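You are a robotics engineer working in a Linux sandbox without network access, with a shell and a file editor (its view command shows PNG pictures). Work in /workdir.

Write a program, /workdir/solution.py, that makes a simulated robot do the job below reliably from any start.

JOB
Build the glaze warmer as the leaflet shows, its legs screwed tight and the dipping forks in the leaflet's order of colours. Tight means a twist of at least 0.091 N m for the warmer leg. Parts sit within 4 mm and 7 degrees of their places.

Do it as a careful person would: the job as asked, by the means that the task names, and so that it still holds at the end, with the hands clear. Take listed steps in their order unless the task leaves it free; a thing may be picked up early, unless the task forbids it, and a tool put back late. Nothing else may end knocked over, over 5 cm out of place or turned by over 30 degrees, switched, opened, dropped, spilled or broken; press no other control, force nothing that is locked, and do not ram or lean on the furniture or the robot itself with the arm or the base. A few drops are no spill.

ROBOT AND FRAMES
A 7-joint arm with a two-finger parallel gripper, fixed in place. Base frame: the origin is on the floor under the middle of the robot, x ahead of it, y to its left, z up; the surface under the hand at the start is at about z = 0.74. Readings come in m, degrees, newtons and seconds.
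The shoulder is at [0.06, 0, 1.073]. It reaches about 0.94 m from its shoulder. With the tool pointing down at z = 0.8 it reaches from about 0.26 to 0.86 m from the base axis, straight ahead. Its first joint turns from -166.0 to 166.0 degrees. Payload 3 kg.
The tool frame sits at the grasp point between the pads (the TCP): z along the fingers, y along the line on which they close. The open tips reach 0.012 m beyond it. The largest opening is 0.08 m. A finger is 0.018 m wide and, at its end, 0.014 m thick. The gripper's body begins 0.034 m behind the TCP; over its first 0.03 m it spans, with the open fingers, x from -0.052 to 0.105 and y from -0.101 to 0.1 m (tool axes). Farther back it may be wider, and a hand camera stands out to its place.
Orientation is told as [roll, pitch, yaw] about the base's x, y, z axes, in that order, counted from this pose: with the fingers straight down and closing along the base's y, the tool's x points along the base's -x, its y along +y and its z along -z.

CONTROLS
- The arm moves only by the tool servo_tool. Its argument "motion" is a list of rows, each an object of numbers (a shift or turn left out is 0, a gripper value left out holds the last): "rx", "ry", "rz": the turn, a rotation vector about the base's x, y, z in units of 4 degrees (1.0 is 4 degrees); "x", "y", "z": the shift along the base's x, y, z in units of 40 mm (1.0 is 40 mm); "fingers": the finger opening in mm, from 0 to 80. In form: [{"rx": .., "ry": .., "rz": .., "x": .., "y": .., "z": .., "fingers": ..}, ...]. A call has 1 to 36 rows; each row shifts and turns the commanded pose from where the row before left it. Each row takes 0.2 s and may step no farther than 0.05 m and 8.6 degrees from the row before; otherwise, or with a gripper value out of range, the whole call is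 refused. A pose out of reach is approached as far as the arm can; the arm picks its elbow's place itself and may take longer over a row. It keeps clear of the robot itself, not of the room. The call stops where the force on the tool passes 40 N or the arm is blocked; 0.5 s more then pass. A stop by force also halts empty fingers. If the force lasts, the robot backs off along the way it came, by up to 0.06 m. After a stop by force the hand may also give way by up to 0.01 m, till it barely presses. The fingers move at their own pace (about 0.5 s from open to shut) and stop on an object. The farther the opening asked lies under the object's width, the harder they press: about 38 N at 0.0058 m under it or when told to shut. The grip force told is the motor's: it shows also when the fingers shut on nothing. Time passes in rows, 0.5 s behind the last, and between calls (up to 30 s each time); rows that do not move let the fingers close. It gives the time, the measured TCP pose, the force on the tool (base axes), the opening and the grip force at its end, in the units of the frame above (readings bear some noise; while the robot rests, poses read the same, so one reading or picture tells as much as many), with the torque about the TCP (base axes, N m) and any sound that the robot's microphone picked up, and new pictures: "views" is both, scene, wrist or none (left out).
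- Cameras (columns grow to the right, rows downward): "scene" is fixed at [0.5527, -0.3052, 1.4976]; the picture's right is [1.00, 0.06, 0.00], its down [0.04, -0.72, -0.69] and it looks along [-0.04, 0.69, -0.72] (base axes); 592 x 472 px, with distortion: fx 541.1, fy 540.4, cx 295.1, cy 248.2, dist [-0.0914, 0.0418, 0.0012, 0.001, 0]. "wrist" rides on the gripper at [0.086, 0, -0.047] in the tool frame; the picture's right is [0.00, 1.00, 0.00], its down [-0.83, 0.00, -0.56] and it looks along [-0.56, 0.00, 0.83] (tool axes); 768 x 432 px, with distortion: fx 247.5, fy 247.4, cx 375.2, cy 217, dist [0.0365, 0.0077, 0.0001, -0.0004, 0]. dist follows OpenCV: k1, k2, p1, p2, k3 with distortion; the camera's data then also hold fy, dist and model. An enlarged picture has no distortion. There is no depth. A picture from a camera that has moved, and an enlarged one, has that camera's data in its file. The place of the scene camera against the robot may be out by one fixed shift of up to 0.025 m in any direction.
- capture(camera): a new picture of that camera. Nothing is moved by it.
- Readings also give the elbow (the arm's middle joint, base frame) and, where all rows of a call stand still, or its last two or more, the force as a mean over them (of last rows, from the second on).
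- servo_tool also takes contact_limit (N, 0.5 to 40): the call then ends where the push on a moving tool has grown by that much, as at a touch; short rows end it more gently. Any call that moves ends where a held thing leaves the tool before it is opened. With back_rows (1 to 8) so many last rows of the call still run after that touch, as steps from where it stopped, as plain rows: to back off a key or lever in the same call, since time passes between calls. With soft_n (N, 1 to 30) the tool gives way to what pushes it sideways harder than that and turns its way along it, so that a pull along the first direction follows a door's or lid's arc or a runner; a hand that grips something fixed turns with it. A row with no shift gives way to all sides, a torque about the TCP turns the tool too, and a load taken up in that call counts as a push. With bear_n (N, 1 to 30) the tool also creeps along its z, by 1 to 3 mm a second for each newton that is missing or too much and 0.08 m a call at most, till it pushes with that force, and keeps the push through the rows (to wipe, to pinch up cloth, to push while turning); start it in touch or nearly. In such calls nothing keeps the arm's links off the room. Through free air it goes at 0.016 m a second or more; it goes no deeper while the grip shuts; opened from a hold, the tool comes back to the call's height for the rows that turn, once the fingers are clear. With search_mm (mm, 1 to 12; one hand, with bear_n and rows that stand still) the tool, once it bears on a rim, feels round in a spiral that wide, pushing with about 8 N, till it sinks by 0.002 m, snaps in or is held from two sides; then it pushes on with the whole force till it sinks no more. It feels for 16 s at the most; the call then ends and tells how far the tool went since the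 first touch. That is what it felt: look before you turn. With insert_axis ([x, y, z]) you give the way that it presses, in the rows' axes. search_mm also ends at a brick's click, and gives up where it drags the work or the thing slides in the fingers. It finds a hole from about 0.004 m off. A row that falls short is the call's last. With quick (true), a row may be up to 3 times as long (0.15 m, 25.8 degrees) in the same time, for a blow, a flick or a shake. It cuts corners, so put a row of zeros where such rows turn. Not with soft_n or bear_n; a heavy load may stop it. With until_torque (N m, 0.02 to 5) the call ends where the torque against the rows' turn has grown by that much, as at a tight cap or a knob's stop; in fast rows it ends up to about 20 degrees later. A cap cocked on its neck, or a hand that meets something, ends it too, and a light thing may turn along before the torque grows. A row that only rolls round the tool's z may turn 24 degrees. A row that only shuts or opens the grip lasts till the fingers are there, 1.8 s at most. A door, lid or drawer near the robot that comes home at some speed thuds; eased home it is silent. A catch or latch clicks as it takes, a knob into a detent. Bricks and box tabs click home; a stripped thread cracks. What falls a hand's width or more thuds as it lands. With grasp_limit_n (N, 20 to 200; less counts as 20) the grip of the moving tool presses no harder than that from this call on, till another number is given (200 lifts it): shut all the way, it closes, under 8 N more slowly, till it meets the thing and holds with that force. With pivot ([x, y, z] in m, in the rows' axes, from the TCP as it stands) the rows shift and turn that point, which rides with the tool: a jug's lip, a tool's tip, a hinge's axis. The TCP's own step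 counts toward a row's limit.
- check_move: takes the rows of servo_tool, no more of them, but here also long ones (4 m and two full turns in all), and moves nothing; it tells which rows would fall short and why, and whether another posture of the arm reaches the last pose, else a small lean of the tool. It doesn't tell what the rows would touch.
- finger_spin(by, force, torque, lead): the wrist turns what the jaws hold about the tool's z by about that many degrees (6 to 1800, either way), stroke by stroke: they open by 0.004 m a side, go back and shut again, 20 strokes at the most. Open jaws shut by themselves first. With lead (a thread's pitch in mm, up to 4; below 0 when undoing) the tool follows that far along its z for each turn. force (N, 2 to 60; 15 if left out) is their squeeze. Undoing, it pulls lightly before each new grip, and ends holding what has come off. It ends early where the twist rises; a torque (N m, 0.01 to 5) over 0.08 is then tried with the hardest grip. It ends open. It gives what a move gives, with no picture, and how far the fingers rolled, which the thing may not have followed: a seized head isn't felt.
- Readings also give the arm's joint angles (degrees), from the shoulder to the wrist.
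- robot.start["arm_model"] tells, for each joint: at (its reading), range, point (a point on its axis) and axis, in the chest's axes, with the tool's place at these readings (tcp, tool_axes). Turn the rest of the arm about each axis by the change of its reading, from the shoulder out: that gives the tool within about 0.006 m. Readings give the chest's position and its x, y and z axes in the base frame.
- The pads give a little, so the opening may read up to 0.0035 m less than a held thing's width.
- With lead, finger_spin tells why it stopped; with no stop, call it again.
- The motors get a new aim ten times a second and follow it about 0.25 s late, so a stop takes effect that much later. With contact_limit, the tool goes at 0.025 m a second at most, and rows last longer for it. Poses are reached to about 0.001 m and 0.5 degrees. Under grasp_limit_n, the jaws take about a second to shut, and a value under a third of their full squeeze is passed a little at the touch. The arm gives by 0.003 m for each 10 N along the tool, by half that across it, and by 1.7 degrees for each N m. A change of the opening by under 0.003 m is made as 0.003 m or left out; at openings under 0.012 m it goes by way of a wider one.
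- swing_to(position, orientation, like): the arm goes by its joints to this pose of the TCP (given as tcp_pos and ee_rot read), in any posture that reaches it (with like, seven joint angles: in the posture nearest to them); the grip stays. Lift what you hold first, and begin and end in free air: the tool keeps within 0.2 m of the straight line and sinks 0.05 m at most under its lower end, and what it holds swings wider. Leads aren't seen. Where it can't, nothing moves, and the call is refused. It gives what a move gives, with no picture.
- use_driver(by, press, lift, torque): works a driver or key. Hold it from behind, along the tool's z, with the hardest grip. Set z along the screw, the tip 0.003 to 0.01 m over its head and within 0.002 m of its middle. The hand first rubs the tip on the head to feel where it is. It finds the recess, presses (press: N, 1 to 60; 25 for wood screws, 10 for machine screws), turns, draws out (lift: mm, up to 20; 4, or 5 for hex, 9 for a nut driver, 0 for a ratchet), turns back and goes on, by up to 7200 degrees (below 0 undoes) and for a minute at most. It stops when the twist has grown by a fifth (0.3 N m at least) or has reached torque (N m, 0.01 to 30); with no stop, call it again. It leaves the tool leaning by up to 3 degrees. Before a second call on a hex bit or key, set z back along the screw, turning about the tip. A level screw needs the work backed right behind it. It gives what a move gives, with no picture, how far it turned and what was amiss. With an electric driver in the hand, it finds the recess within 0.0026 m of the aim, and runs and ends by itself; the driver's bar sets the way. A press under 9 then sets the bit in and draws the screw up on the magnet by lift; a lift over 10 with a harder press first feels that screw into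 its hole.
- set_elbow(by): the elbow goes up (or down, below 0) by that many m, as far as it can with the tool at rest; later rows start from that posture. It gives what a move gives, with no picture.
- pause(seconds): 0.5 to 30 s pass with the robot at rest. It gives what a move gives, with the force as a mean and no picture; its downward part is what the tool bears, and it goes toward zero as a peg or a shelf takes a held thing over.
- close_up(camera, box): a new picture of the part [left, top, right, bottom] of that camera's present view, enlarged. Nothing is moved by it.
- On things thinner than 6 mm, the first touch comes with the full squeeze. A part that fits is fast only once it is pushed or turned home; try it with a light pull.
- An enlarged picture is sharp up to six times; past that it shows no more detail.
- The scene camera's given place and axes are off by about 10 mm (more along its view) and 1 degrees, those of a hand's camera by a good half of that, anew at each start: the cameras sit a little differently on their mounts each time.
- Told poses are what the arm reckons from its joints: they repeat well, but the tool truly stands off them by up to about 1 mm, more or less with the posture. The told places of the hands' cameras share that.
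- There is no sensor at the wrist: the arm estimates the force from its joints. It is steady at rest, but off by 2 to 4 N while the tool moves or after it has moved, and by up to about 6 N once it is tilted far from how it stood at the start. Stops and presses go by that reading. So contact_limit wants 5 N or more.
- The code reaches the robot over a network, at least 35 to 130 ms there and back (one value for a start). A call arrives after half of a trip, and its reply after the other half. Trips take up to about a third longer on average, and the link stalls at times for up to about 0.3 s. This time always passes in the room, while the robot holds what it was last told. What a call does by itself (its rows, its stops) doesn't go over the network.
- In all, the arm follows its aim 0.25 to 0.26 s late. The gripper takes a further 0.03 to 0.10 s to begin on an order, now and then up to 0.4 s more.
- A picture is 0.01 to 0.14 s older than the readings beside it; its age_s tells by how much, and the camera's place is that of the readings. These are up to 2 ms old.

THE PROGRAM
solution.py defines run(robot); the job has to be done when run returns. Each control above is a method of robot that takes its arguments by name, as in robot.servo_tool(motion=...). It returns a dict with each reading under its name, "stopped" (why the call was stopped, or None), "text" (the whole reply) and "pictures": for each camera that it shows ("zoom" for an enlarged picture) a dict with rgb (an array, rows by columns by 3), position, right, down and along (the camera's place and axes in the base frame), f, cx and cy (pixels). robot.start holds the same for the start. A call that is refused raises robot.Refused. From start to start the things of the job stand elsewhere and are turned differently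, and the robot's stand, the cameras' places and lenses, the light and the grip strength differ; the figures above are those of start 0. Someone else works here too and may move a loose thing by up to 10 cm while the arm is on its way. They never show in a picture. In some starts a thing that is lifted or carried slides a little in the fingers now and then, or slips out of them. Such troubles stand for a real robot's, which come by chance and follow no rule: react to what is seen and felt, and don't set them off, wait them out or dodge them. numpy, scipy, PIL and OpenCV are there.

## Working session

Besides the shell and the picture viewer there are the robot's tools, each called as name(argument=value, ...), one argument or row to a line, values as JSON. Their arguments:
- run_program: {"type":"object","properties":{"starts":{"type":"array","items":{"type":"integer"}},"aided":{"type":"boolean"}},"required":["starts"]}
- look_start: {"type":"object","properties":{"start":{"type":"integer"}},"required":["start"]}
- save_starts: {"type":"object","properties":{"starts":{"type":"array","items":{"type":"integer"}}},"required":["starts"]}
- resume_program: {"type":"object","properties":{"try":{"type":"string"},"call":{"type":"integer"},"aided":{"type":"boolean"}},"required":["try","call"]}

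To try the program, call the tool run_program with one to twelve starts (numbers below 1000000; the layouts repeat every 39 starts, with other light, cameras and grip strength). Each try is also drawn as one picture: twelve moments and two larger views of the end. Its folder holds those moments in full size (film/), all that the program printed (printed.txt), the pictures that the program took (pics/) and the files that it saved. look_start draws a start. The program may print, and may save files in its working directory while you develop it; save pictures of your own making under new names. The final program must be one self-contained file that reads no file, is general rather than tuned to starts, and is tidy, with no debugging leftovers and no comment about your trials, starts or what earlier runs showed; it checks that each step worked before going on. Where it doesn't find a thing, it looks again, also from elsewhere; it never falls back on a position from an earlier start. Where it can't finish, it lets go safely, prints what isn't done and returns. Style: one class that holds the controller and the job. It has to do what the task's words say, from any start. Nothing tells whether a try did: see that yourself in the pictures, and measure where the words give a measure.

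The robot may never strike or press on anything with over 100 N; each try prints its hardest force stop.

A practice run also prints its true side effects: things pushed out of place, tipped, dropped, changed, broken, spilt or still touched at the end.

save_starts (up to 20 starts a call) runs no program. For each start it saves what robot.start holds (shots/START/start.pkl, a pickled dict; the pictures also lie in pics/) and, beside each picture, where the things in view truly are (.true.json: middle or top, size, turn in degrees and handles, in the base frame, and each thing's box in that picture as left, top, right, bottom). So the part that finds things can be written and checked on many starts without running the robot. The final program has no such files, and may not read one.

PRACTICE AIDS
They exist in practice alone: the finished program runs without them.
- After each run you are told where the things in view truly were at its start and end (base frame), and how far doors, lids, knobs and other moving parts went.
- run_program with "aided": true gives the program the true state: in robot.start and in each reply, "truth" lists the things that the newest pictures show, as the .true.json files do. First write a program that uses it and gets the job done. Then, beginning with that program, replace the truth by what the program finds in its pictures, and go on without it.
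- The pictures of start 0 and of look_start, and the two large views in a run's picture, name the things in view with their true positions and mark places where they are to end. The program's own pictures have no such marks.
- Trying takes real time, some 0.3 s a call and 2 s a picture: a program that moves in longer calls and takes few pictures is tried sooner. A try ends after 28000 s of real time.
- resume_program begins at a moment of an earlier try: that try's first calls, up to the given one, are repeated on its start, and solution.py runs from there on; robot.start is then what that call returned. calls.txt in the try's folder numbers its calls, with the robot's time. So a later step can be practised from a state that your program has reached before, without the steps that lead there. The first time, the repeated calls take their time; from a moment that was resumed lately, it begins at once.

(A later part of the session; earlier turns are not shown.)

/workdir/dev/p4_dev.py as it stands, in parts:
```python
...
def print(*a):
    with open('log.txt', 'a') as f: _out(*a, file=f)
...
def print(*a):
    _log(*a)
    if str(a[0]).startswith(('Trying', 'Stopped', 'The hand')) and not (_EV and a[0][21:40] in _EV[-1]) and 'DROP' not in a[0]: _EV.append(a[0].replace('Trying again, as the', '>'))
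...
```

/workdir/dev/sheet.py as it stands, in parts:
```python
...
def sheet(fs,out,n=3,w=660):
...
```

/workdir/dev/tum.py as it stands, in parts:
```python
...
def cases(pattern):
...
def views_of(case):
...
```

View /workdir/dev/t.png

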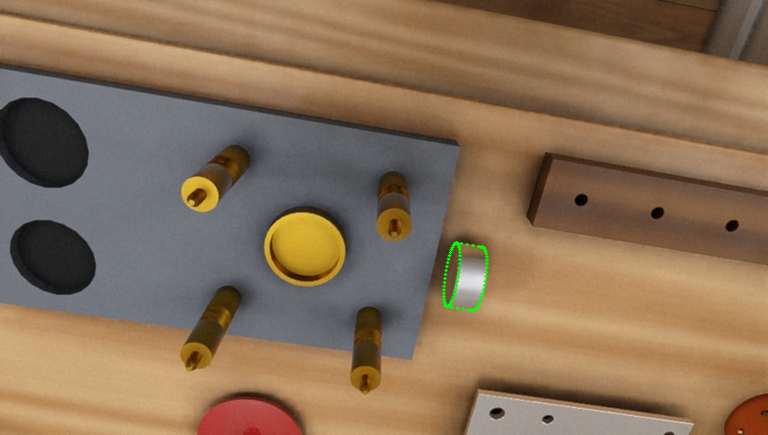

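run_program(
  starts=[0,1,2,3,4,6,10,13,14,15],
  aided=true,
)

```text
start 0: the program ran to its end; ended at 1218 s after 493 calls; force stops 0; side effects: none; picture: runs/034_start0/film.png
truly, at the start (base frame, m): warmer base middle [0.499, 0.315, 0.758], turned -45.0 degrees; candle holder middle [0.382, 0.467, 0.759], turned -45.0 degrees; tealight middle [0.247, 0.596, 0.758], turned 162.0 degrees; wind screen middle [0.304, 0.683, 0.766], turned 21.0 degrees; top plate middle [0.419, 0.593, 0.766], turned -45.0 degrees; glaze pot middle [0.795, 0.229, 0.775], turned -35.0 degrees; glaze pot lid middle [0.651, 0.349, 0.765], turned 73.0 degrees; dip cup middle [0.652, 0.195, 0.767], turned -74.0 degrees; dip cup middle [0.746, 0.124, 0.767], turned -45.0 degrees; blue dipping fork middle [0.666, 0.069, 0.811], turned -45.0 degrees; green dipping fork middle [0.603, 0.133, 0.811], turned -45.0 degrees; yellow dipping fork middle [0.698, 0.037, 0.811], turned -45.0 degrees; pink dipping fork middle [0.635, 0.101, 0.811], turned -45.0 degrees; warmer leg middle [0.221, 0.514, 0.798], turned -45.0 degrees; warmer leg middle [0.253, 0.483, 0.798], turned -45.0 degrees; warmer leg middle [0.285, 0.451, 0.798], turned -45.0 degrees
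truly, at the end (base frame, m): warmer base middle [0.498, 0.314, 0.758], turned -45.0 degrees; top plate middle [0.473, 0.338, 0.829], turned -45.0 degrees; glaze pot middle [0.442, 0.369, 0.842], turned -45.0 degrees; glaze pot lid middle [0.459, 0.351, 0.877], turned 68.0 degrees; dip cup middle [0.538, 0.227, 0.776], turned 58.0 degrees; dip cup middle [0.586, 0.274, 0.776], turned -61.0 degrees; blue dipping fork middle [0.667, 0.069, 0.811], turned -45.0 degrees; green dipping fork middle [0.603, 0.133, 0.811], turned -45.0 degrees; yellow dipping fork middle [0.698, 0.037, 0.811], turned -45.0 degrees; pink dipping fork middle [0.635, 0.101, 0.811], turned -45.0 degrees; warmer leg middle [0.399, 0.352, 0.799], turned 18.0 degrees; warmer leg middle [0.459, 0.413, 0.799], turned -12.0 degrees; warmer leg middle [0.46, 0.292, 0.799], turned -25.0 degrees; warmer leg middle [0.52, 0.353, 0.799], turned -35.0 degrees; beech work board middle [0.538, 0.353, 0.745], turned -45.0 degrees; leg block middle [0.268, 0.466, 0.758], turned -45.0 degrees
#155 holder DROP3 (lift 114 way 16) | #202 tealight DROP-18 (lift 111 way 8) | #250 screen DROP16 (lift 120 way 207) | #311 cup DROP1 (lift 44 way 112) | #360 cup DROP0 (lift 78 way 35) | #408 pot DROP23 (lift 123 way 138) | #453 lid DROP11 (lift 146 way 15)

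start 1: the program ran to its end; ended at 3563 s after 872 calls; force stops 0; side effects: none; picture: runs/034_start1/film.png
truly, at the start (base frame, m): warmer base middle [0.481, 0.389, 0.758], turned 132.0 degrees; candle holder middle [0.296, 0.723, 0.759], turned 1.0 degrees; tealight middle [0.305, 0.616, 0.758], turned -64.0 degrees; wind screen middle [0.234, 0.668, 0.766], turned -147.0 degrees; top plate middle [0.419, 0.663, 0.766], turned -45.0 degrees; glaze pot middle [0.748, 0.37, 0.775], turned -53.0 degrees; glaze pot lid middle [0.614, 0.506, 0.765], turned -70.0 degrees; dip cup middle [0.674, 0.244, 0.767], turned -121.0 degrees; dip cup middle [0.844, 0.228, 0.767], turned 160.0 degrees; blue dipping fork middle [0.666, 0.14, 0.811], turned -45.0 degrees; green dipping fork middle [0.603, 0.203, 0.811], turned -45.0 degrees; yellow dipping fork middle [0.698, 0.108, 0.811], turned -45.0 degrees; pink dipping fork middle [0.635, 0.171, 0.811], turned -45.0 degrees; warmer leg middle [0.221, 0.585, 0.798], turned -45.0 degrees; warmer leg middle [0.253, 0.553, 0.798], turned -45.0 degrees; warmer leg middle [0.285, 0.521, 0.798], turned -45.0 degrees
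truly, at the end (base frame, m): warmer base middle [0.481, 0.387, 0.758], turned 132.0 degrees; top plate middle [0.505, 0.36, 0.829], turned 132.0 degrees; glaze pot middle [0.535, 0.326, 0.842], turned 132.0 degrees; glaze pot lid middle [0.518, 0.345, 0.877], turned 121.0 degrees; dip cup middle [0.631, 0.25, 0.767], turned -118.0 degrees; dip cup middle [0.648, 0.373, 0.777], turned 141.0 degrees; blue dipping fork middle [0.667, 0.14, 0.811], turned -45.0 degrees; green dipping fork middle [0.603, 0.203, 0.811], turned -45.0 degrees; pink dipping fork middle [0.635, 0.171, 0.811], turned -45.0 degrees; warmer leg middle [0.457, 0.35, 0.799], turned 11.0 degrees; warmer leg middle [0.521, 0.407, 0.799], turned -20.0 degrees; warmer leg middle [0.515, 0.286, 0.799], turned -29.0 degrees; beech work board middle [0.537, 0.424, 0.745], turned -45.0 degrees; fork block middle [0.651, 0.155, 0.781], turned -45.0 degrees; leg block middle [0.268, 0.537, 0.758], turned -45.0 degrees; warmer leaflet middle [0.71, 0.645, 0.873], turned -45.0 degrees
#159 holder DROP20 (lift 100 way 85) | #198 tealight is not where it was (lift 0 way 0) | #217 tealight DROP30 (lift 107 way 142) | #262 screen DROP29 (lift 117 way 320) | #325 cup DROP11 (lift 119 way 107) | Trying again, as not found: cup. | #550 cup is not where it was (lift 0 way 0) | #569 cup DROP0 (lift 107 way 229) | Trying again, as not found: cup. | #767 pot DROP-18 (lift 122 way 246) | #830 lid DROP0 (lift 134 way 73)

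start 2: the program ran to its end; ended at 1711 s after 601 calls; force stops 0; side effects: none; picture: runs/034_start2/film.png
truly, at the start (base frame, m): warmer base middle [0.53, 0.343, 0.758], turned -48.0 degrees; candle holder middle [0.402, 0.51, 0.759], turned 125.0 degrees; tealight middle [0.368, 0.558, 0.758], turned -48.0 degrees; wind screen middle [0.33, 0.683, 0.766], turned 26.0 degrees; top plate middle [0.463, 0.624, 0.766], turned -48.0 degrees; glaze pot middle [0.816, 0.248, 0.775], turned 55.0 degrees; glaze pot lid middle [0.606, 0.472, 0.765], turned 146.0 degrees; dip cup middle [0.671, 0.21, 0.767], turned -28.0 degrees; dip cup middle [0.826, 0.117, 0.767], turned -45.0 degrees; blue dipping fork middle [0.687, 0.089, 0.811], turned -48.0 degrees; green dipping fork middle [0.626, 0.156, 0.811], turned -48.0 degrees; yellow dipping fork middle [0.717, 0.056, 0.811], turned -48.0 degrees; pink dipping fork middle [0.656, 0.123, 0.811], turned -48.0 degrees; warmer leg middle [0.262, 0.555, 0.798], turned -48.0 degrees; warmer leg middle [0.293, 0.522, 0.798], turned -48.0 degrees; warmer leg middle [0.323, 0.489, 0.798], turned -48.0 degrees
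truly, at the end (base frame, m): warmer base middle [0.53, 0.342, 0.758], turned -47.0 degrees; top plate middle [0.505, 0.367, 0.829], turned -47.0 degrees; glaze pot middle [0.477, 0.4, 0.842], turned -48.0 degrees; glaze pot lid middle [0.618, 0.449, 0.766], turned 179.0 degrees; dip cup middle [0.565, 0.253, 0.776], turned -87.0 degrees; dip cup middle [0.615, 0.299, 0.776], turned -25.0 degrees; blue dipping fork middle [0.687, 0.089, 0.811], turned -48.0 degrees; green dipping fork middle [0.626, 0.156, 0.811], turned -48.0 degrees; yellow dipping fork middle [0.717, 0.056, 0.811], turned -48.0 degrees; pink dipping fork middle [0.657, 0.123, 0.811], turned -48.0 degrees; warmer leg middle [0.432, 0.385, 0.799], turned 20.0 degrees; warmer leg middle [0.495, 0.443, 0.799], turned -19.0 degrees; warmer leg middle [0.49, 0.321, 0.799], turned -23.0 degrees; warmer leg middle [0.553, 0.38, 0.799], turned -24.0 degrees; beech work board middle [0.571, 0.38, 0.745], turned -48.0 degrees; warmer leaflet middle [0.787, 0.618, 0.873], turned -51.0 degrees
#124 leg slid [-1.  1. 11.] [-0. -0.  0.] sh0.96 lift 11 way 1 | #160 holder DROP0 (lift 102 way 123) | #181 detour holder | #220 tealight DROP-0 (lift 102 way 68) | #268 screen DROP0 (lift 106 way 171) | #329 cup DROP0 (lift 68 way 73) | #377 cup DROP34 (lift 99 way 153) | #425 pot DROP-0 (lift 103 way 323) | #471 lid DROP-10 (lift 146 way 91) | Trying again, as not found: lid. | #530 detour lid | #535 lid was missed by the fingers (lift 0 way 0) | #545 detour lid | #550 lid was missed by the fingers (lift 0 way 0) | #560 detour lid | #565 lid was missed by the fingers (lift 0 way 0) | #575 detour lid | #580 lid was missed by the fingers (lift 0 way 0) | #590 detour lid | #595 lid was missed by the fingers (lift 0 way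 0)

start 3: the program ran to its end; ended at 1409 s after 551 calls; force stops 1, the hardest at 40 N; side effects: none; picture: runs/034_start3/film.png
truly, at the start (base frame, m): warmer base middle [0.534, 0.35, 0.758], turned -45.0 degrees; candle holder middle [0.383, 0.549, 0.759], turned -11.0 degrees; tealight middle [0.322, 0.588, 0.758], turned -36.0 degrees; wind screen middle [0.343, 0.719, 0.766], turned -73.0 degrees; top plate middle [0.454, 0.628, 0.766], turned -45.0 degrees; glaze pot middle [0.838, 0.251, 0.775], turned -45.0 degrees; glaze pot lid middle [0.655, 0.464, 0.765], turned 66.0 degrees; dip cup middle [0.689, 0.238, 0.767], turned -102.0 degrees; dip cup middle [0.781, 0.159, 0.767], turned -45.0 degrees; blue dipping fork middle [0.702, 0.104, 0.811], turned -45.0 degrees; green dipping fork middle [0.638, 0.168, 0.811], turned -45.0 degrees; yellow dipping fork middle [0.734, 0.072, 0.811], turned -45.0 degrees; pink dipping fork middle [0.67, 0.136, 0.811], turned -45.0 degrees; warmer leg middle [0.256, 0.55, 0.798], turned -45.0 degrees; warmer leg middle [0.288, 0.518, 0.798], turned -45.0 degrees; warmer leg middle [0.32, 0.486, 0.798], turned -45.0 degrees
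truly, at the end (base frame, m): warmer base middle [0.533, 0.349, 0.758], turned -45.0 degrees; top plate middle [0.508, 0.376, 0.829], turned -45.0 degrees; glaze pot middle [0.477, 0.408, 0.842], turned -45.0 degrees; glaze pot lid middle [0.494, 0.389, 0.877], turned 111.0 degrees; dip cup middle [0.573, 0.262, 0.776], turned -28.0 degrees; dip cup middle [0.621, 0.31, 0.776], turned 17.0 degrees; blue dipping fork middle [0.702, 0.104, 0.811], turned -45.0 degrees; green dipping fork middle [0.638, 0.168, 0.811], turned -45.0 degrees; yellow dipping fork middle [0.734, 0.072, 0.811], turned -45.0 degrees; pink dipping fork middle [0.67, 0.136, 0.811], turned -45.0 degrees; warmer leg middle [0.434, 0.388, 0.799], turned 14.0 degrees; warmer leg middle [0.495, 0.327, 0.799], turned -25.0 degrees; warmer leg middle [0.555, 0.388, 0.799], turned -24.0 degrees; beech work board middle [0.573, 0.389, 0.745], turned -45.0 degrees; leg block middle [0.304, 0.502, 0.758], turned -45.0 degrees; plate rest middle [0.449, 0.633, 0.757], turned -45.0 degrees
#155 holder DROP25 (lift 116 way 187) | #176 detour holder | #217 tealight DROP6 (lift 115 way 231) | #238 detour tealight | #281 screen DROP-0 (lift 106 way 204) | #343 cup DROP-22 (lift 52 way 76) | #388 cup slipped out of the fingers (lift 76 way 1) | #407 cup DROP-8 (lift 89 way 6) | #428 detour cup | #466 pot DROP-18 (lift 117 way 67) | #511 lid DROP9 (lift 145 way 5)

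start 4: the program ran to its end; ended at 1438 s after 572 calls; force stops 0; side effects: none; picture: runs/034_start4/film.png
truly, at the start (base frame, m): warmer base middle [0.357, 0.385, 0.758], turned -45.0 degrees; candle holder middle [0.234, 0.531, 0.759], turned -69.0 degrees; tealight middle [0.154, 0.602, 0.758], turned -102.0 degrees; wind screen middle [0.191, 0.752, 0.766], turned 115.0 degrees; top plate middle [0.277, 0.663, 0.766], turned -45.0 degrees; glaze pot middle [0.703, 0.262, 0.775], turned 65.0 degrees; glaze pot lid middle [0.458, 0.522, 0.765], turned 97.0 degrees; dip cup middle [0.513, 0.245, 0.767], turned 134.0 degrees; dip cup middle [0.639, 0.15, 0.767], turned -70.0 degrees; blue dipping fork middle [0.525, 0.14, 0.811], turned -45.0 degrees; green dipping fork middle [0.461, 0.203, 0.811], turned -45.0 degrees; yellow dipping fork middle [0.557, 0.108, 0.811], turned -45.0 degrees; pink dipping fork middle [0.493, 0.171, 0.811], turned -45.0 degrees; warmer leg middle [0.08, 0.585, 0.798], turned -45.0 degrees; warmer leg middle [0.111, 0.553, 0.798], turned -45.0 degrees; warmer leg middle [0.143, 0.521, 0.798], turned -45.0 degrees
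truly, at the end (base frame, m): warmer base middle [0.357, 0.385, 0.758], turned -45.0 degrees; tealight middle [0.317, 0.423, 0.777], turned -72.0 degrees; wind screen middle [0.318, 0.424, 0.782], turned 137.0 degrees; top plate middle [0.331, 0.411, 0.829], turned -45.0 degrees; glaze pot middle [0.409, 0.353, 0.806], turned 9.0 degrees; glaze pot lid middle [0.458, 0.522, 0.765], turned 97.0 degrees; dip cup middle [0.465, 0.262, 0.777], turned 91.0 degrees; dip cup middle [0.395, 0.298, 0.776], turned 175.0 degrees; blue dipping fork middle [0.525, 0.14, 0.811], turned -45.0 degrees; yellow dipping fork middle [0.557, 0.108, 0.811], turned -45.0 degrees; pink dipping fork middle [0.493, 0.172, 0.811], turned -45.0 degrees; warmer leg middle [0.257, 0.423, 0.799], turned 0.0 degrees; warmer leg middle [0.317, 0.485, 0.799], turned 3.0 degrees; warmer leg middle [0.318, 0.363, 0.799], turned -21.0 degrees; warmer leg middle [0.378, 0.424, 0.799], turned -27.0 degrees; beech work board middle [0.396, 0.424, 0.745], turned -45.0 degrees
#33 leg slid [-0.  1. 23.] [0. 0. 0.] sh0.98 lift 0 way 0 | > leg slid too far in the fingers. | #82 leg slid [0. 1. 7.] [0. 0. 0.] sh0.94 lift 16 way 1 | #173 holder DROP-33 (lift 113 way 128) | #194 detour holder | #236 tealight DROP24 (lift 113 way 104) | #283 screen DROP-27 (lift 121 way 211) | #304 detour screen | #359 cup DROP-0 (lift 78 way 29) | > cup can't be reached. | #431 pot DROP-24 (lift 118 way 314) | > arm did not arrive: it fell short. | #542 pot is not where it was (lift 0 way 0)

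start 6: the program ran to its end; ended at 1285 s after 512 calls; force stops 0; side effects: none; picture: runs/034_start6/film.png
truly, at the start (base frame, m): warmer base middle [0.463, 0.35, 0.758], turned -45.0 degrees; candle holder middle [0.346, 0.502, 0.759], turned -45.0 degrees; tealight middle [0.262, 0.555, 0.758], turned 121.0 degrees; wind screen middle [0.276, 0.713, 0.766], turned -134.0 degrees; top plate middle [0.383, 0.628, 0.766], turned -45.0 degrees; glaze pot middle [0.841, 0.199, 0.775], turned 27.0 degrees; glaze pot lid middle [0.515, 0.493, 0.765], turned 109.0 degrees; dip cup middle [0.747, 0.099, 0.767], turned 56.0 degrees; dip cup middle [0.731, 0.28, 0.767], turned 121.0 degrees; blue dipping fork middle [0.631, 0.104, 0.811], turned -45.0 degrees; green dipping fork middle [0.567, 0.168, 0.811], turned -45.0 degrees; yellow dipping fork middle [0.663, 0.072, 0.811], turned -45.0 degrees; pink dipping fork middle [0.599, 0.136, 0.811], turned -45.0 degrees; warmer leg middle [0.186, 0.55, 0.798], turned -45.0 degrees; warmer leg middle [0.217, 0.518, 0.798], turned -45.0 degrees; warmer leg middle [0.249, 0.486, 0.798], turned -45.0 degrees
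truly, at the end (base frame, m): warmer base middle [0.463, 0.349, 0.758], turned -44.0 degrees; wind screen middle [0.423, 0.386, 0.782], turned 42.0 degrees; top plate middle [0.438, 0.374, 0.829], turned -44.0 degrees; glaze pot middle [0.406, 0.404, 0.842], turned -44.0 degrees; glaze pot lid middle [0.424, 0.387, 0.877], turned -67.0 degrees; dip cup middle [0.799, 0.132, 0.767], turned 96.0 degrees; dip cup middle [0.503, 0.262, 0.776], turned 33.0 degrees; blue dipping fork middle [0.631, 0.104, 0.811], turned -45.0 degrees; green dipping fork middle [0.568, 0.168, 0.811], turned -45.0 degrees; yellow dipping fork middle [0.663, 0.072, 0.811], turned -45.0 degrees; pink dipping fork middle [0.599, 0.136, 0.811], turned -45.0 degrees; warmer leg middle [0.363, 0.387, 0.799], turned 6.0 degrees; warmer leg middle [0.423, 0.448, 0.799], turned -22.0 degrees; warmer leg middle [0.424, 0.326, 0.799], turned -33.0 degrees; beech work board middle [0.502, 0.389, 0.745], turned -45.0 degrees; leg block middle [0.233, 0.502, 0.758], turned -45.0 degrees
#155 holder DROP11 (lift 115 way 18) | #201 tealight DROP17 (lift 112 way 38) | #249 screen DROP24 (lift 120 way 355) | #270 detour screen | #325 cup DROP8 (lift 45 way 16) | #371 cup DROP-22 (lift 93 way 52) | > cup can't be reached. | #424 pot DROP-17 (lift 121 way 100) | #470 lid DROP0 (lift 133 way 11)

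start 10: the program ran to its end; ended at 1218 s after 521 calls; force stops 0; side effects: none; picture: runs/034_start10/film.png
truly, at the start (base frame, m): warmer base middle [0.493, 0.325, 0.758], turned -45.0 degrees; candle holder middle [0.377, 0.478, 0.759], turned -45.0 degrees; tealight middle [0.325, 0.513, 0.758], turned 132.0 degrees; wind screen middle [0.306, 0.675, 0.766], turned 58.0 degrees; top plate middle [0.415, 0.603, 0.766], turned -45.0 degrees; glaze pot middle [0.74, 0.284, 0.775], turned -76.0 degrees; glaze pot lid middle [0.617, 0.394, 0.765], turned -179.0 degrees; dip cup middle [0.796, 0.177, 0.767], turned -48.0 degrees; dip cup middle [0.762, 0.092, 0.767], turned -46.0 degrees; blue dipping fork middle [0.66, 0.078, 0.811], turned -45.0 degrees; green dipping fork middle [0.596, 0.142, 0.811], turned -45.0 degrees; yellow dipping fork middle [0.691, 0.046, 0.811], turned -45.0 degrees; pink dipping fork middle [0.628, 0.11, 0.811], turned -45.0 degrees; warmer leg middle [0.217, 0.526, 0.798], turned -45.0 degrees; warmer leg middle [0.248, 0.494, 0.798], turned -45.0 degrees; warmer leg middle [0.28, 0.462, 0.798], turned -45.0 degrees
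truly, at the end (base frame, m): warmer base middle [0.492, 0.324, 0.758], turned -45.0 degrees; wind screen middle [0.452, 0.363, 0.782], turned -42.0 degrees; top plate middle [0.466, 0.349, 0.829], turned -45.0 degrees; glaze pot middle [0.434, 0.381, 0.842], turned -43.0 degrees; glaze pot lid middle [0.452, 0.364, 0.877], turned -165.0 degrees; dip cup middle [0.532, 0.237, 0.776], turned -169.0 degrees; dip cup middle [0.579, 0.285, 0.776], turned -167.0 degrees; blue dipping fork middle [0.66, 0.078, 0.811], turned -45.0 degrees; green dipping fork middle [0.597, 0.142, 0.811], turned -45.0 degrees; yellow dipping fork middle [0.691, 0.046, 0.811], turned -45.0 degrees; pink dipping fork middle [0.628, 0.11, 0.811], turned -45.0 degrees; warmer leg middle [0.392, 0.363, 0.799], turned 16.0 degrees; warmer leg middle [0.453, 0.302, 0.799], turned -24.0 degrees; warmer leg middle [0.514, 0.363, 0.799], turned -22.0 degrees; beech work board middle [0.532, 0.364, 0.745], turned -45.0 degrees; leg block middle [0.264, 0.478, 0.758], turned -45.0 degrees
#157 holder DROP7 (lift 115 way 118) | #204 tealight DROP0 (lift 99 way 120) | #250 screen DROP-1 (lift 118 way 25) | #313 cup DROP-0 (lift 68 way 102) | #358 cup slid [-2. -0.  5.] [-0. -1.  0.] sh0.97 lift 47 way 1 | #359 cup DROP-3 (lift 64 way 177) | #382 cup is not where it was (lift 0 way 0) | #415 pot slipped out of the fingers (lift 101 way 1) | #434 pot DROP-5 (lift 119 way 7) | #479 lid DROP-33 (lift 150 way 14)

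start 13: the program ran to its end; ended at 1228 s after 486 calls; force stops 0; side effects: none; picture: runs/034_start13/film.png
truly, at the start (base frame, m): warmer base middle [0.492, 0.388, 0.758], turned -44.0 degrees; candle holder middle [0.33, 0.747, 0.759], turned 146.0 degrees; tealight middle [0.321, 0.573, 0.758], turned -118.0 degrees; wind screen middle [0.26, 0.651, 0.766], turned -44.0 degrees; top plate middle [0.41, 0.665, 0.766], turned -44.0 degrees; glaze pot middle [0.826, 0.279, 0.775], turned -31.0 degrees; glaze pot lid middle [0.623, 0.492, 0.765], turned -128.0 degrees; dip cup middle [0.67, 0.27, 0.767], turned -44.0 degrees; dip cup middle [0.741, 0.2, 0.767], turned -44.0 degrees; blue dipping fork middle [0.662, 0.144, 0.811], turned -44.0 degrees; green dipping fork middle [0.598, 0.207, 0.811], turned -44.0 degrees; yellow dipping fork middle [0.694, 0.113, 0.811], turned -44.0 degrees; pink dipping fork middle [0.63, 0.176, 0.811], turned -44.0 degrees; warmer leg middle [0.213, 0.585, 0.798], turned -44.0 degrees; warmer leg middle [0.245, 0.554, 0.798], turned -44.0 degrees; warmer leg middle [0.277, 0.522, 0.798], turned -44.0 degrees
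truly, at the end (base frame, m): warmer base middle [0.492, 0.388, 0.758], turned -45.0 degrees; top plate middle [0.467, 0.413, 0.829], turned -45.0 degrees; glaze pot middle [0.435, 0.445, 0.842], turned -45.0 degrees; glaze pot lid middle [0.452, 0.426, 0.877], turned 160.0 degrees; dip cup middle [0.532, 0.301, 0.776], turned 167.0 degrees; dip cup middle [0.581, 0.348, 0.776], turned -58.0 degrees; blue dipping fork middle [0.662, 0.144, 0.811], turned -44.0 degrees; green dipping fork middle [0.598, 0.207, 0.811], turned -44.0 degrees; yellow dipping fork middle [0.695, 0.112, 0.811], turned -44.0 degrees; pink dipping fork middle [0.63, 0.176, 0.811], turned -44.0 degrees; warmer leg middle [0.392, 0.426, 0.799], turned 8.0 degrees; warmer leg middle [0.452, 0.487, 0.799], turned -24.0 degrees; warmer leg middle [0.453, 0.366, 0.799], turned -31.0 degrees; beech work board middle [0.531, 0.427, 0.745], turned -44.0 degrees; leg block middle [0.261, 0.538, 0.758], turned -44.0 degrees; plate rest middle [0.405, 0.67, 0.757], turned -44.0 degrees
#155 holder DROP35 (lift 116 way 68) | #201 tealight DROP23 (lift 111 way 80) | #248 screen DROP-3 (lift 117 way 1) | #309 cup DROP-6 (lift 60 way 120) | #355 cup DROP-2 (lift 89 way 2) | #401 pot DROP0 (lift 109 way 45) | #446 lid DROP0 (lift 134 way 146)

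start 14: the program ran to its end; ended at 1291 s after 494 calls; force stops 0; side effects: none; picture: runs/034_start14/film.png
truly, at the start (base frame, m): warmer base middle [0.499, 0.315, 0.758], turned -45.0 degrees; candle holder middle [0.339, 0.519, 0.759], turned 121.0 degrees; tealight middle [0.166, 0.54, 0.758], turned -44.0 degrees; wind screen middle [0.287, 0.666, 0.766], turned 71.0 degrees; top plate middle [0.419, 0.593, 0.766], turned -45.0 degrees; glaze pot middle [0.82, 0.241, 0.775], turned -131.0 degrees; glaze pot lid middle [0.561, 0.45, 0.765], turned 130.0 degrees; dip cup middle [0.675, 0.194, 0.767], turned -45.0 degrees; dip cup middle [0.797, 0.087, 0.767], turned 37.0 degrees; blue dipping fork middle [0.666, 0.069, 0.811], turned -45.0 degrees; green dipping fork middle [0.603, 0.133, 0.811], turned -45.0 degrees; yellow dipping fork middle [0.698, 0.037, 0.811], turned -45.0 degrees; pink dipping fork middle [0.635, 0.101, 0.811], turned -45.0 degrees; warmer leg middle [0.221, 0.514, 0.798], turned -45.0 degrees; warmer leg middle [0.253, 0.483, 0.798], turned -45.0 degrees; warmer leg middle [0.285, 0.451, 0.798], turned -45.0 degrees
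truly, at the end (base frame, m): warmer base middle [0.498, 0.314, 0.758], turned -44.0 degrees; candle holder middle [0.458, 0.352, 0.768], turned 105.0 degrees; tealight middle [0.458, 0.351, 0.777], turned -130.0 degrees; wind screen middle [0.459, 0.352, 0.782], turned 53.0 degrees; top plate middle [0.472, 0.338, 0.829], turned -44.0 degrees; glaze pot middle [0.698, 0.294, 0.779], turned -67.0 degrees; glaze pot lid middle [0.561, 0.45, 0.765], turned 130.0 degrees; dip cup middle [0.539, 0.227, 0.776], turned -137.0 degrees; dip cup middle [0.586, 0.275, 0.776], turned 43.0 degrees; blue dipping fork middle [0.667, 0.069, 0.811], turned -45.0 degrees; green dipping fork middle [0.603, 0.133, 0.811], turned -45.0 degrees; yellow dipping fork middle [0.698, 0.037, 0.811], turned -45.0 degrees; pink dipping fork middle [0.635, 0.101, 0.811], turned -45.0 degrees; warmer leg middle [0.398, 0.352, 0.799], turned 17.0 degrees; warmer leg middle [0.458, 0.413, 0.799], turned -29.0 degrees; warmer leg middle [0.459, 0.291, 0.799], turned -22.0 degrees
#154 holder DROP-1 (lift 114 way 165) | #175 detour holder | #214 tealight DROP6 (lift 115 way 343) | #260 screen DROP-0 (lift 107 way 350) | #281 detour screen | #335 cup DROP0 (lift 47 way 13) | #383 cup DROP0 (lift 68 way 141) | #422 pot is not where it was (lift 0 way 0) | #441 pot DROP-22 (lift 122 way 119) | > pot can't be reached.

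start 15: the program ran to its end; ended at 1352 s after 506 calls; force stops 0; side effects: none; picture: runs/034_start15/film.png
truly, at the start (base frame, m): warmer base middle [0.387, 0.348, 0.758], turned -46.0 degrees; candle holder middle [0.227, 0.699, 0.759], turned 136.0 degrees; tealight middle [0.283, 0.476, 0.758], turned 136.0 degrees; wind screen middle [0.137, 0.637, 0.766], turned 152.0 degrees; top plate middle [0.31, 0.627, 0.766], turned -46.0 degrees; glaze pot middle [0.772, 0.216, 0.775], turned 132.0 degrees; glaze pot lid middle [0.515, 0.423, 0.765], turned 150.0 degrees; dip cup middle [0.567, 0.243, 0.767], turned 49.0 degrees; dip cup middle [0.658, 0.127, 0.767], turned -68.0 degrees; blue dipping fork middle [0.553, 0.101, 0.811], turned -46.0 degrees; green dipping fork middle [0.49, 0.165, 0.811], turned -46.0 degrees; yellow dipping fork middle [0.585, 0.069, 0.811], turned -46.0 degrees; pink dipping fork middle [0.522, 0.133, 0.811], turned -46.0 degrees; warmer leg middle [0.112, 0.55, 0.798], turned -46.0 degrees; warmer leg middle [0.143, 0.518, 0.798], turned -46.0 degrees; warmer leg middle [0.175, 0.486, 0.798], turned -46.0 degrees
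truly, at the end (base frame, m): warmer base middle [0.387, 0.347, 0.758], turned -46.0 degrees; top plate middle [0.362, 0.373, 0.829], turned -46.0 degrees; glaze pot middle [0.329, 0.403, 0.842], turned -41.0 degrees; glaze pot lid middle [0.348, 0.387, 0.877], turned 143.0 degrees; dip cup middle [0.426, 0.258, 0.776], turned 77.0 degrees; dip cup middle [0.474, 0.307, 0.776], turned -100.0 degrees; blue dipping fork middle [0.553, 0.101, 0.811], turned -46.0 degrees; green dipping fork middle [0.49, 0.165, 0.811], turned -46.0 degrees; yellow dipping fork middle [0.585, 0.069, 0.811], turned -46.0 degrees; pink dipping fork middle [0.522, 0.133, 0.811], turned -46.0 degrees; warmer leg middle [0.288, 0.387, 0.799], turned 13.0 degrees; warmer leg middle [0.348, 0.326, 0.799], turned -11.0 degrees; warmer leg middle [0.409, 0.386, 0.799], turned -11.0 degrees; beech work board middle [0.427, 0.387, 0.745], turned -46.0 degrees; leg block middle [0.16, 0.502, 0.758], turned -46.0 degrees; plate rest middle [0.305, 0.632, 0.757], turned -46.0 degrees
#154 holder DROP23 (lift 120 way 174) | #200 tealight DROP4 (lift 116 way 37) | #248 screen DROP0 (lift 106 way 299) | #311 cup DROP0 (lift 33 way 83) | #352 cup is not where it was (lift 0 way 0) | #371 cup DROP-31 (lift 75 way 203) | #417 pot DROP0 (lift 103 way 425) | #464 lid DROP-0 (lift 134 way 85)
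```

```bash
cd /workdir/runs; for s in 1 2 4 6 14; do echo == $s; grep -E "^TRUTH|STRAY|Stopped|detour|  plan .* inf" 034_start$s/log.txt | cut -c1-190 | awk '!seen[$0]++' | grep -vE "^TRUTH .*, 0, [-0-9.]+\)\]$" | grep -v "lean 0.0'\]" | head -24; done; grep -B3 -A3 "STOP.*40\|force on the tool" 034_start3/log.txt | cut -c1-220 | head -20
```

```text
== 1
  STRAY cup 2 0.56 0.42 0.47 0.49 0.45 0.48 0.49 0.41 0.36 []
  STRAY cup 3 0.63 0.50 0.50 0.42 0.51 0.53 0.47 0.43 0.46 []
  STRAY cup 3 0.58 0.47 0.46 0.50 0.54 0.52 0.48 0.42 0.38 []
  STRAY cup 4 0.58 0.53 0.48 0.44 0.55 0.48 0.47 0.49 0.39 []
  STRAY cup 4 0.50 0.45 0.48 0.47 0.42 0.45 0.49 0.52 0.47 []
  STRAY cup 2 0.63 0.50 0.49 0.44 0.48 0.49 0.49 0.42 0.37 []
  STRAY cup 3 0.51 0.48 0.51 0.48 0.48 0.49 0.48 0.49 0.47 []
  STRAY cup 3 0.59 0.51 0.45 0.51 0.53 0.43 0.49 0.50 0.45 []
  STRAY cup 4 0.58 0.52 0.53 0.42 0.47 0.50 0.44 0.41 0.45 []
  STRAY cup 4 0.51 0.46 0.48 0.46 0.44 0.47 0.46 0.49 0.49 []
  STRAY cup 2 0.63 0.50 0.57 0.47 0.41 0.44 0.49 0.36 0.45 []
  STRAY cup 3 0.61 0.48 0.53 0.48 0.52 0.52 0.49 0.43 0.45 []
  STRAY cup 3 0.51 0.49 0.47 0.50 0.44 0.48 0.47 0.50 0.39 []
  STRAY cup 4 0.59 0.51 0.45 0.47 0.49 0.45 0.44 0.47 0.42 []
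  STRAY cup 4 0.48 0.50 0.54 0.47 0.49 0.49 0.46 0.49 0.52 []
  STRAY cup 2 0.62 0.44 0.48 0.47 0.47 0.49 0.49 0.50 0.43 []
  STRAY cup 3 0.61 0.47 0.44 0.50 0.49 0.52 0.43 0.47 0.50 []
  STRAY cup 3 0.59 0.52 0.50 0.51 0.52 0.47 0.46 0.45 0.38 []
  STRAY cup 4 0.59 0.55 0.58 0.51 0.47 0.49 0.46 0.44 0.44 []
  STRAY cup 4 0.54 0.49 0.50 0.48 0.48 0.41 0.47 0.43 0.50 []
  STRAY cup 2 0.63 0.49 0.49 0.48 0.49 0.48 0.46 0.37 0.47 []
  STRAY cup 3 0.65 0.46 0.49 0.53 0.55 0.48 0.48 0.46 0.45 []
  STRAY cup 3 0.58 0.48 0.49 0.49 0.53 0.51 0.41 0.45 0.50 []
  STRAY cup 4 0.61 0.47 0.44 0.54 0.51 0.48 0.44 0.51 0.48 []
== 2
  plan holder inf None
!!detour holder from [463.  422.  765.2] yaw 25.8 lean 0.0 to [663.  383.  748.9] yaw 30.0 lean 0.0 pick [ 45.81 -10.     0.  ] put [ 50. -10.   0.] at z 26 odd 18.0 w 45
TRUTH pot [([0.508, 0.382, 0.852], 26, -29.0)]
  STRAY pot 2 0.95 0.95 0.94 0.94 0.67 0.69 0.55 0.55 ['[537.2 365.1 839.6] yaw -29.2 lean 25.5']
TRUTH lid [([0.612, 0.445, 0.766], 144, -174.0)]
  STRAY lid 2 0.59 0.71 0.72 0.69 0.68 0.57 0.48 0.52 0.70 []
  STRAY lid 3 0.53 0.71 0.71 0.72 0.47 0.56 0.52 0.48 0.51 []
  STRAY lid 3 0.65 0.64 0.63 0.65 0.66 0.40 0.65 0.49 []
  STRAY lid 4 0.69 0.70 0.69 0.61 0.70 0.67 0.53 0.69 []
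  STRAY lid 4 0.63 0.56 0.51 0.55 0.63 0.56 0.40 0.47 []
  STRAY lid 2 0.57 0.71 0.70 0.71 0.72 0.53 0.68 0.55 0.55 []
  STRAY lid 3 0.51 0.71 0.72 0.71 0.55 0.51 0.72 0.50 0.50 ['[612.2 443.1 765.3] yaw 77.6 lean 35.0']
!!detour lid from [612.2 443.1 765.3] yaw 77.6 lean 35.0 to [573.3 526.5 755.4] yaw 150.4 lean 10.0 pick [53.42  7.8  15.32] put [120.  30.   0.] at z 30 odd 17.0 w 15
  STRAY lid 2 0.48 0.73 0.53 0.52 0.72 0.73 0.56 0.59 0.44 ['[616.6 442.8 764.7] yaw 120.0 lean 34.8']
!!detour lid from [616.6 442.8 764.7] yaw 120.0 lean 34.8 to [717.5 364.8 755.4] yaw -149.6 lean 10.0 pick [70.02  6.88 12.04] put [160.  30.   0.] at z 30 odd 17.0 w 15
  STRAY lid 2 0.44 0.72 0.57 0.55 0.73 0.43 0.51 0.71 0.52 ['[617.7 443.6 764.9] yaw 59.7 lean 35.0']
!!detour lid from [617.7 443.6 764.9] yaw 59.7 lean 35.0 to [718.1 364.4 758.5] yaw 150.0 lean 15.0 pick [69.79 11.62 12.14] put [150.  30.   0.] at z 30 odd 19.5 w 15
  STRAY lid 2 0.46 0.73 0.56 0.73 0.55 0.72 0.50 0.48 0.53 ['[617.8 447.3 764.5] yaw 59.6 lean 35.2']
!!detour lid from [617.8 447.3 764.5] yaw 59.6 lean 35.2 to [716.7 347.5 755.4] yaw -60.0 lean 10.0 pick [67.65  6.08 10.51] put [-60.  30.   0.] at z 30 odd 17.0 w 15
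  STRAY lid 2 0.44 0.75 0.54 0.74 0.56 0.47 0.76 0.39 0.55 ['[617.8 447.6 765. ] yaw 76.6 lean 35.4']
!!detour lid from [617.8 447.6 765. ] yaw 76.6 lean 35.4 to [717.6 364.9 755.4] yaw -179.8 lean 10.0 pick [70.73  5.37  8.06] put [170.  30.  -0.] at z 30 odd 17.0 w 15
Stopped lid the lid was missed by the fingers
EVENTS #124 leg slid [-1.  1. 11.] [-0. -0.  0.] sh0.96 lift 11 way 1 | #160 holder DROP0 (lift 102 way 123) | #181 detour holder | #220 tealight DROP-0 (lift 102 way 68) | #268 screen DROP0
== 4
TRUTH holder [([0.326, 0.431, 0.772], 13, -17.0)]
  STRAY holder 2 0.73 0.68 0.62 0.87 0.89 0.62 0.63 0.64 0.70 ['[327.  432.4 762.6] yaw 59.7 lean 14.7']
!!detour holder from [327.  432.4 762.6] yaw 59.7 lean 14.7 to [372.  561.1 749. ] yaw 90.0 lean 0.0 pick [49.41 -9.69  0.49] put [80.  5.  0.] at z 21 odd 0.0 w 45
TRUTH screen [([0.296, 0.582, 0.778], 34, 116.0)]
  STRAY screen 2 0.67 0.96 0.72 0.67 0.78 0.58 0.96 0.68 0.56 ['[295.4 589.5 764. ] yaw 89.9 lean 33.6']
!!detour screen from [295.4 589.5 764. ] yaw 89.9 lean 33.6 to [372.  561.1 749. ] yaw 150.0 lean 0.0 pick [ 61.31 -12.76  19.09] put [120.  15.   0.] at z 29 odd 0.0 w 54
  STRAY cup 2 0.63 0.82 0.67 0.54 0.43 0.45 0.50 0.42 0.48 ['[481.6 261.7 775.3] yaw 180.0 lean 90.2']
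  plan cup inf None
 no detour from [481.6 261.7 775.3] yaw 180.0 lean 90.2 to None None
Stopped cup the cup can't be reached
TRUTH pot [([0.409, 0.366, 0.811], 40, -19.0)]
  STRAY pot 2 0.64 0.93 0.92 0.60 0.57 0.61 0.58 0.60 0.60 ['[416.7 369.4 775.6] yaw -19.9 lean 39.7']
  STRAY pot 2 0.67 0.92 0.65 0.62 0.62 0.64 0.55 0.56 0.49 ['[420.2 361.5 772.7] yaw 8.6 lean 31.2']
Stopped pot the arm did not arrive: it fell short
EVENTS #33 leg slid [-0.  1. 23.] [0. 0. 0.] sh0.98 lift 0 way 0 | > leg slid too far in the fingers. | #82 leg slid [0. 1. 7.] [0. 0. 0.] sh0.94 lift 16 way 1 | #173 holder DROP-33 (lift 11
== 6
TRUTH screen [([0.4, 0.39, 0.795], 57, -152.0)]
  STRAY screen 2 0.53 0.92 0.51 0.50 0.69 0.45 0.44 0.42 0.47 ['[411.  386.6 785.8] yaw -25.5 lean 57.5']
!!detour screen from [411.  386.6 785.8] yaw -25.5 lean 57.5 to [603.2 438.7 756.2] yaw 179.0 lean 15.0 pick [184.78   5.38  31.02] put [ 40. -30.  -0.] at z 30 odd 19.5 w 54
  STRAY cup 2 0.52 0.85 0.73 0.83 0.43 0.30 0.47 0.44 0.45 ['[683.1  45.2 742.9] yaw 32.6 lean 89.3']
  plan cup inf None
 no detour from [683.1  45.2 742.9] yaw 32.6 lean 89.3 to None None
Stopped cup the cup can't be reached
EVENTS #155 holder DROP11 (lift 115 way 18) | #201 tealight DROP17 (lift 112 way 38) | #249 screen DROP24 (lift 120 way 355) | #270 detour screen | #325 cup DROP8 (lift 45 way 16) | #371 cup
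== 14
  plan holder inf None
!!detour holder from [442.9 375.7 764.4] yaw 128.4 lean 0.0 to [635.4 382.3 749.3] yaw 120.0 lean 0.0 pick [ 48.43 -10.     0.  ] put [ 40. -10.   0.] at z 26 odd 18.0 w 45
TRUTH screen [([0.446, 0.375, 0.792], 26, 45.0)]
  STRAY screen 2 0.56 0.94 0.92 0.93 0.57 0.93 0.51 0.50 0.65 ['[450.6 367.2 776.6] yaw -60.1 lean 26.0']
!!detour screen from [450.6 367.2 776.6] yaw -60.1 lean 26.0 to [635.4 382.3 749.3] yaw -60.0 lean 0.0 pick [ 44.39  -7.26 -25.37] put [ 40. -15.   0.] at z 29 odd 0.0 w 54
TRUTH pot [([0.698, 0.294, 0.779], 90, -67.0)]
  STRAY pot 2 0.53 0.43 0.49 0.53 0.42 0.41 0.45 0.47 []
  STRAY pot 3 0.53 0.48 0.50 0.43 0.51 0.46 0.42 0.46 []
  STRAY pot 3 0.66 0.56 0.53 0.59 0.50 0.60 0.86 0.50 ['[685.4 261.1 786.7] yaw -67.1 lean 90.1']
  plan pot inf None
 no detour from [685.4 261.1 786.7] yaw -67.1 lean 90.1 to None None
Stopped pot the pot can't be reached
EVENTS #154 holder DROP-1 (lift 114 way 165) | #175 detour holder | #214 tealight DROP6 (lift 115 way 343) | #260 screen DROP-0 (lift 107 way 350) | #281 detour screen | #335 cup DROP0 (lift
  support base n 149 share 1.00 shift [-0.27 -0.3   0.11] dyaw -0.01; held-seat [ 0.53  0.61 18.97] lean 0.45
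  goal [556.87 387.29 814.03]
   #37 t83 servo_tool 4 {'contact_limit': 7} -> [556.7 387.7 821. ] [-0.3, -0.3, 117.9] F[0.0, 0.8, -0.2] T[-0.14, 0.07, 0.25] w15.5
   #38 t84 servo_tool 6 {'contact_limit': 7} -> [556.5 388.  814. ] [-0.1, -0.2, 117.9] F[0.8, 0.7, 0.5] T[0.02, 0.12, 0.05] w15.5 STOP stopped in row 6: the force on the tool changed by as much as was asked; the command
   #39 t92 finger_spin 0 {'by': 150, 'force': 15, 'torque': 0.1365, 'lead': 1.0} -> [555.5 388.4 814.4] [0.1, 0.1, -32.2] F[-0.4, -0.7, 0.4] T[0.04, 0.09, 0.03] w25.5
      TEXT mean force: [-0.6, -0.21, 0.02] | fingers rolled: 150.0 | strokes: 2
   #40 t99 servo_tool 31 {} -> [555.9 388.4 814.2] [0.0, 0.1, 118.4] F[0.3, -0.4, 1.2] T[0.11, 0.24, -0.04] w25.5
--
  support base n 70 share 0.99 shift [ 0.16 -0.27 -0.03] dyaw -0.03; held-seat [-0.03 -0.01 18.45] lean 0.18
  goal [495.33 327.91 814.15]
   #67 t216 servo_tool 4 {'contact_limit': 7} -> [495.3 327.9 820.6] [-0.1, 0.2, 117.1] F[0.6, -0.3, 0.0] T[0.15, 0.1, 0.03] w15.5
   #68 t218 servo_tool 6 {'contact_limit': 7} -> [495.3 327.7 814.6] [-0.1, 0.1, 116.6] F[0.2, 0.4, -1.8] T[0.0, -0.01, 0.17] w15.5 STOP stopped in row 6: the force on the tool changed by as much as was asked; the comman
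   #69 t226 finger_spin 0 {'by': 150, 'force': 15, 'torque': 0.1365, 'lead': 1.0} -> [494.8 328.1 815. ] [0.1, -0.2, -33.5] F[0.1, 0.1, 0.1] T[0.1, 0.17, -0.05] w25.5
      TEXT mean force: [-0.14, 0.19, -0.41] | fingers rolled: 150.0 | strokes: 2
   #70 t233 servo_tool 31 {} -> [494.9 328.3 814.7] [-0.2, -0.1, 116.8] F[-0.1, -0.5, 0.5] T[0.0, -0.05, 0.04] w25.5
--
  support base n 94 share 0.99 shift [-0.42 -0.05 -0.13] dyaw 0.01; held-seat [ 0.19  0.16 18.56] lean 0.13
  goal [495.31 449.04 814.44]
   #97 t351 servo_tool 4 {'contact_limit': 7} -> [495.9 449.4 820.8] [0.2, -0.1, 125.6] F[-0.5, 0.5, 0.1] T[0.14, -0.01, 0.02] w15.5
   #98 t353 servo_tool 6 {'contact_limit': 7} -> [495.1 448.9 814.6] [0.1, -0.1, 125.6] F[-0.2, 0.3, 1.7] T[-0.01, 0.08, 0.2] w15.5 STOP stopped in row 6: the force on the tool changed by as much as was asked; the comman
```

```bash
cd /workdir/dev; grep -h "^TRUTH cup" ../runs/034_start1/log.txt ../runs/034_start4/log.txt ../runs/034_start6/log.txt; grep -n "STOP" ../runs/034_start3/log.txt | grep -v "changed by as much\|torque" | cut -c1-330; cat > t9.py <<'EOF'
from tum import *
ims=[]
for run in ('034_start1','034_start4','034_start6'):
  for c in cases(run):
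    if c[1]!='cup': continue
    g,V,w,extra,tr=views_of(c); print(run,tr,len(V))
    if tr is None or tr[1]>20: ims+= [v.rgb[...,::-1].copy() for v in V[:2]]
sheet(ims,'/workdir/dev/t.png',2,640)
EOF
python3 t9.py
```

```text
TRUTH cup [([0.631, 0.25, 0.767], 180, -118.0), ([0.844, 0.228, 0.767], 0, 160.0)]
TRUTH cup [([0.631, 0.25, 0.767], 180, -118.0), ([0.648, 0.373, 0.777], 72, 141.0)]
TRUTH cup [([0.465, 0.262, 0.777], 90, 91.0), ([0.639, 0.15, 0.767], 0, -70.0)]
TRUTH cup [([0.747, 0.099, 0.767], 0, 56.0), ([0.718, 0.281, 0.767], 0, 117.0)]
TRUTH cup [([0.799, 0.132, 0.767], 180, 96.0), ([0.503, 0.262, 0.776], 0, 33.0)]
321:   #204 t725 servo_tool 1 {} -> [494.3 388.  778.5] [-0.1, 0.2, 45.0] F[0.3, -0.2, 0.9] T[-0.12, -0.01, 0.01] w50.7 STOP stopped in row 1: the force on the tool passed its limit at 40 N (the readings are from after the stop); the commanded pose is now the measured one
601:   #388 t1119 servo_tool 3 {} -> [782.  158.2 859.6] [-0.1, 9.7, 10.2] F[-0.4, 0.9, 0.5] T[-0.14, -0.16, -0.04] w0.0 STOP stopped in row 3: the held thing left the tool; the commanded pose is now the measured one
034_start1 ([0.631, 0.25, 0.767], 180, -118.0) 3
034_start1 ([0.631, 0.25, 0.767], 180, -118.0) 3
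034_start4 ([0.465, 0.262, 0.777], 90, 91.0) 3
034_start6 ([0.718, 0.281, 0.767], 0, 117.0) 3
034_start6 ([0.799, 0.132, 0.767], 180, 96.0) 3
```

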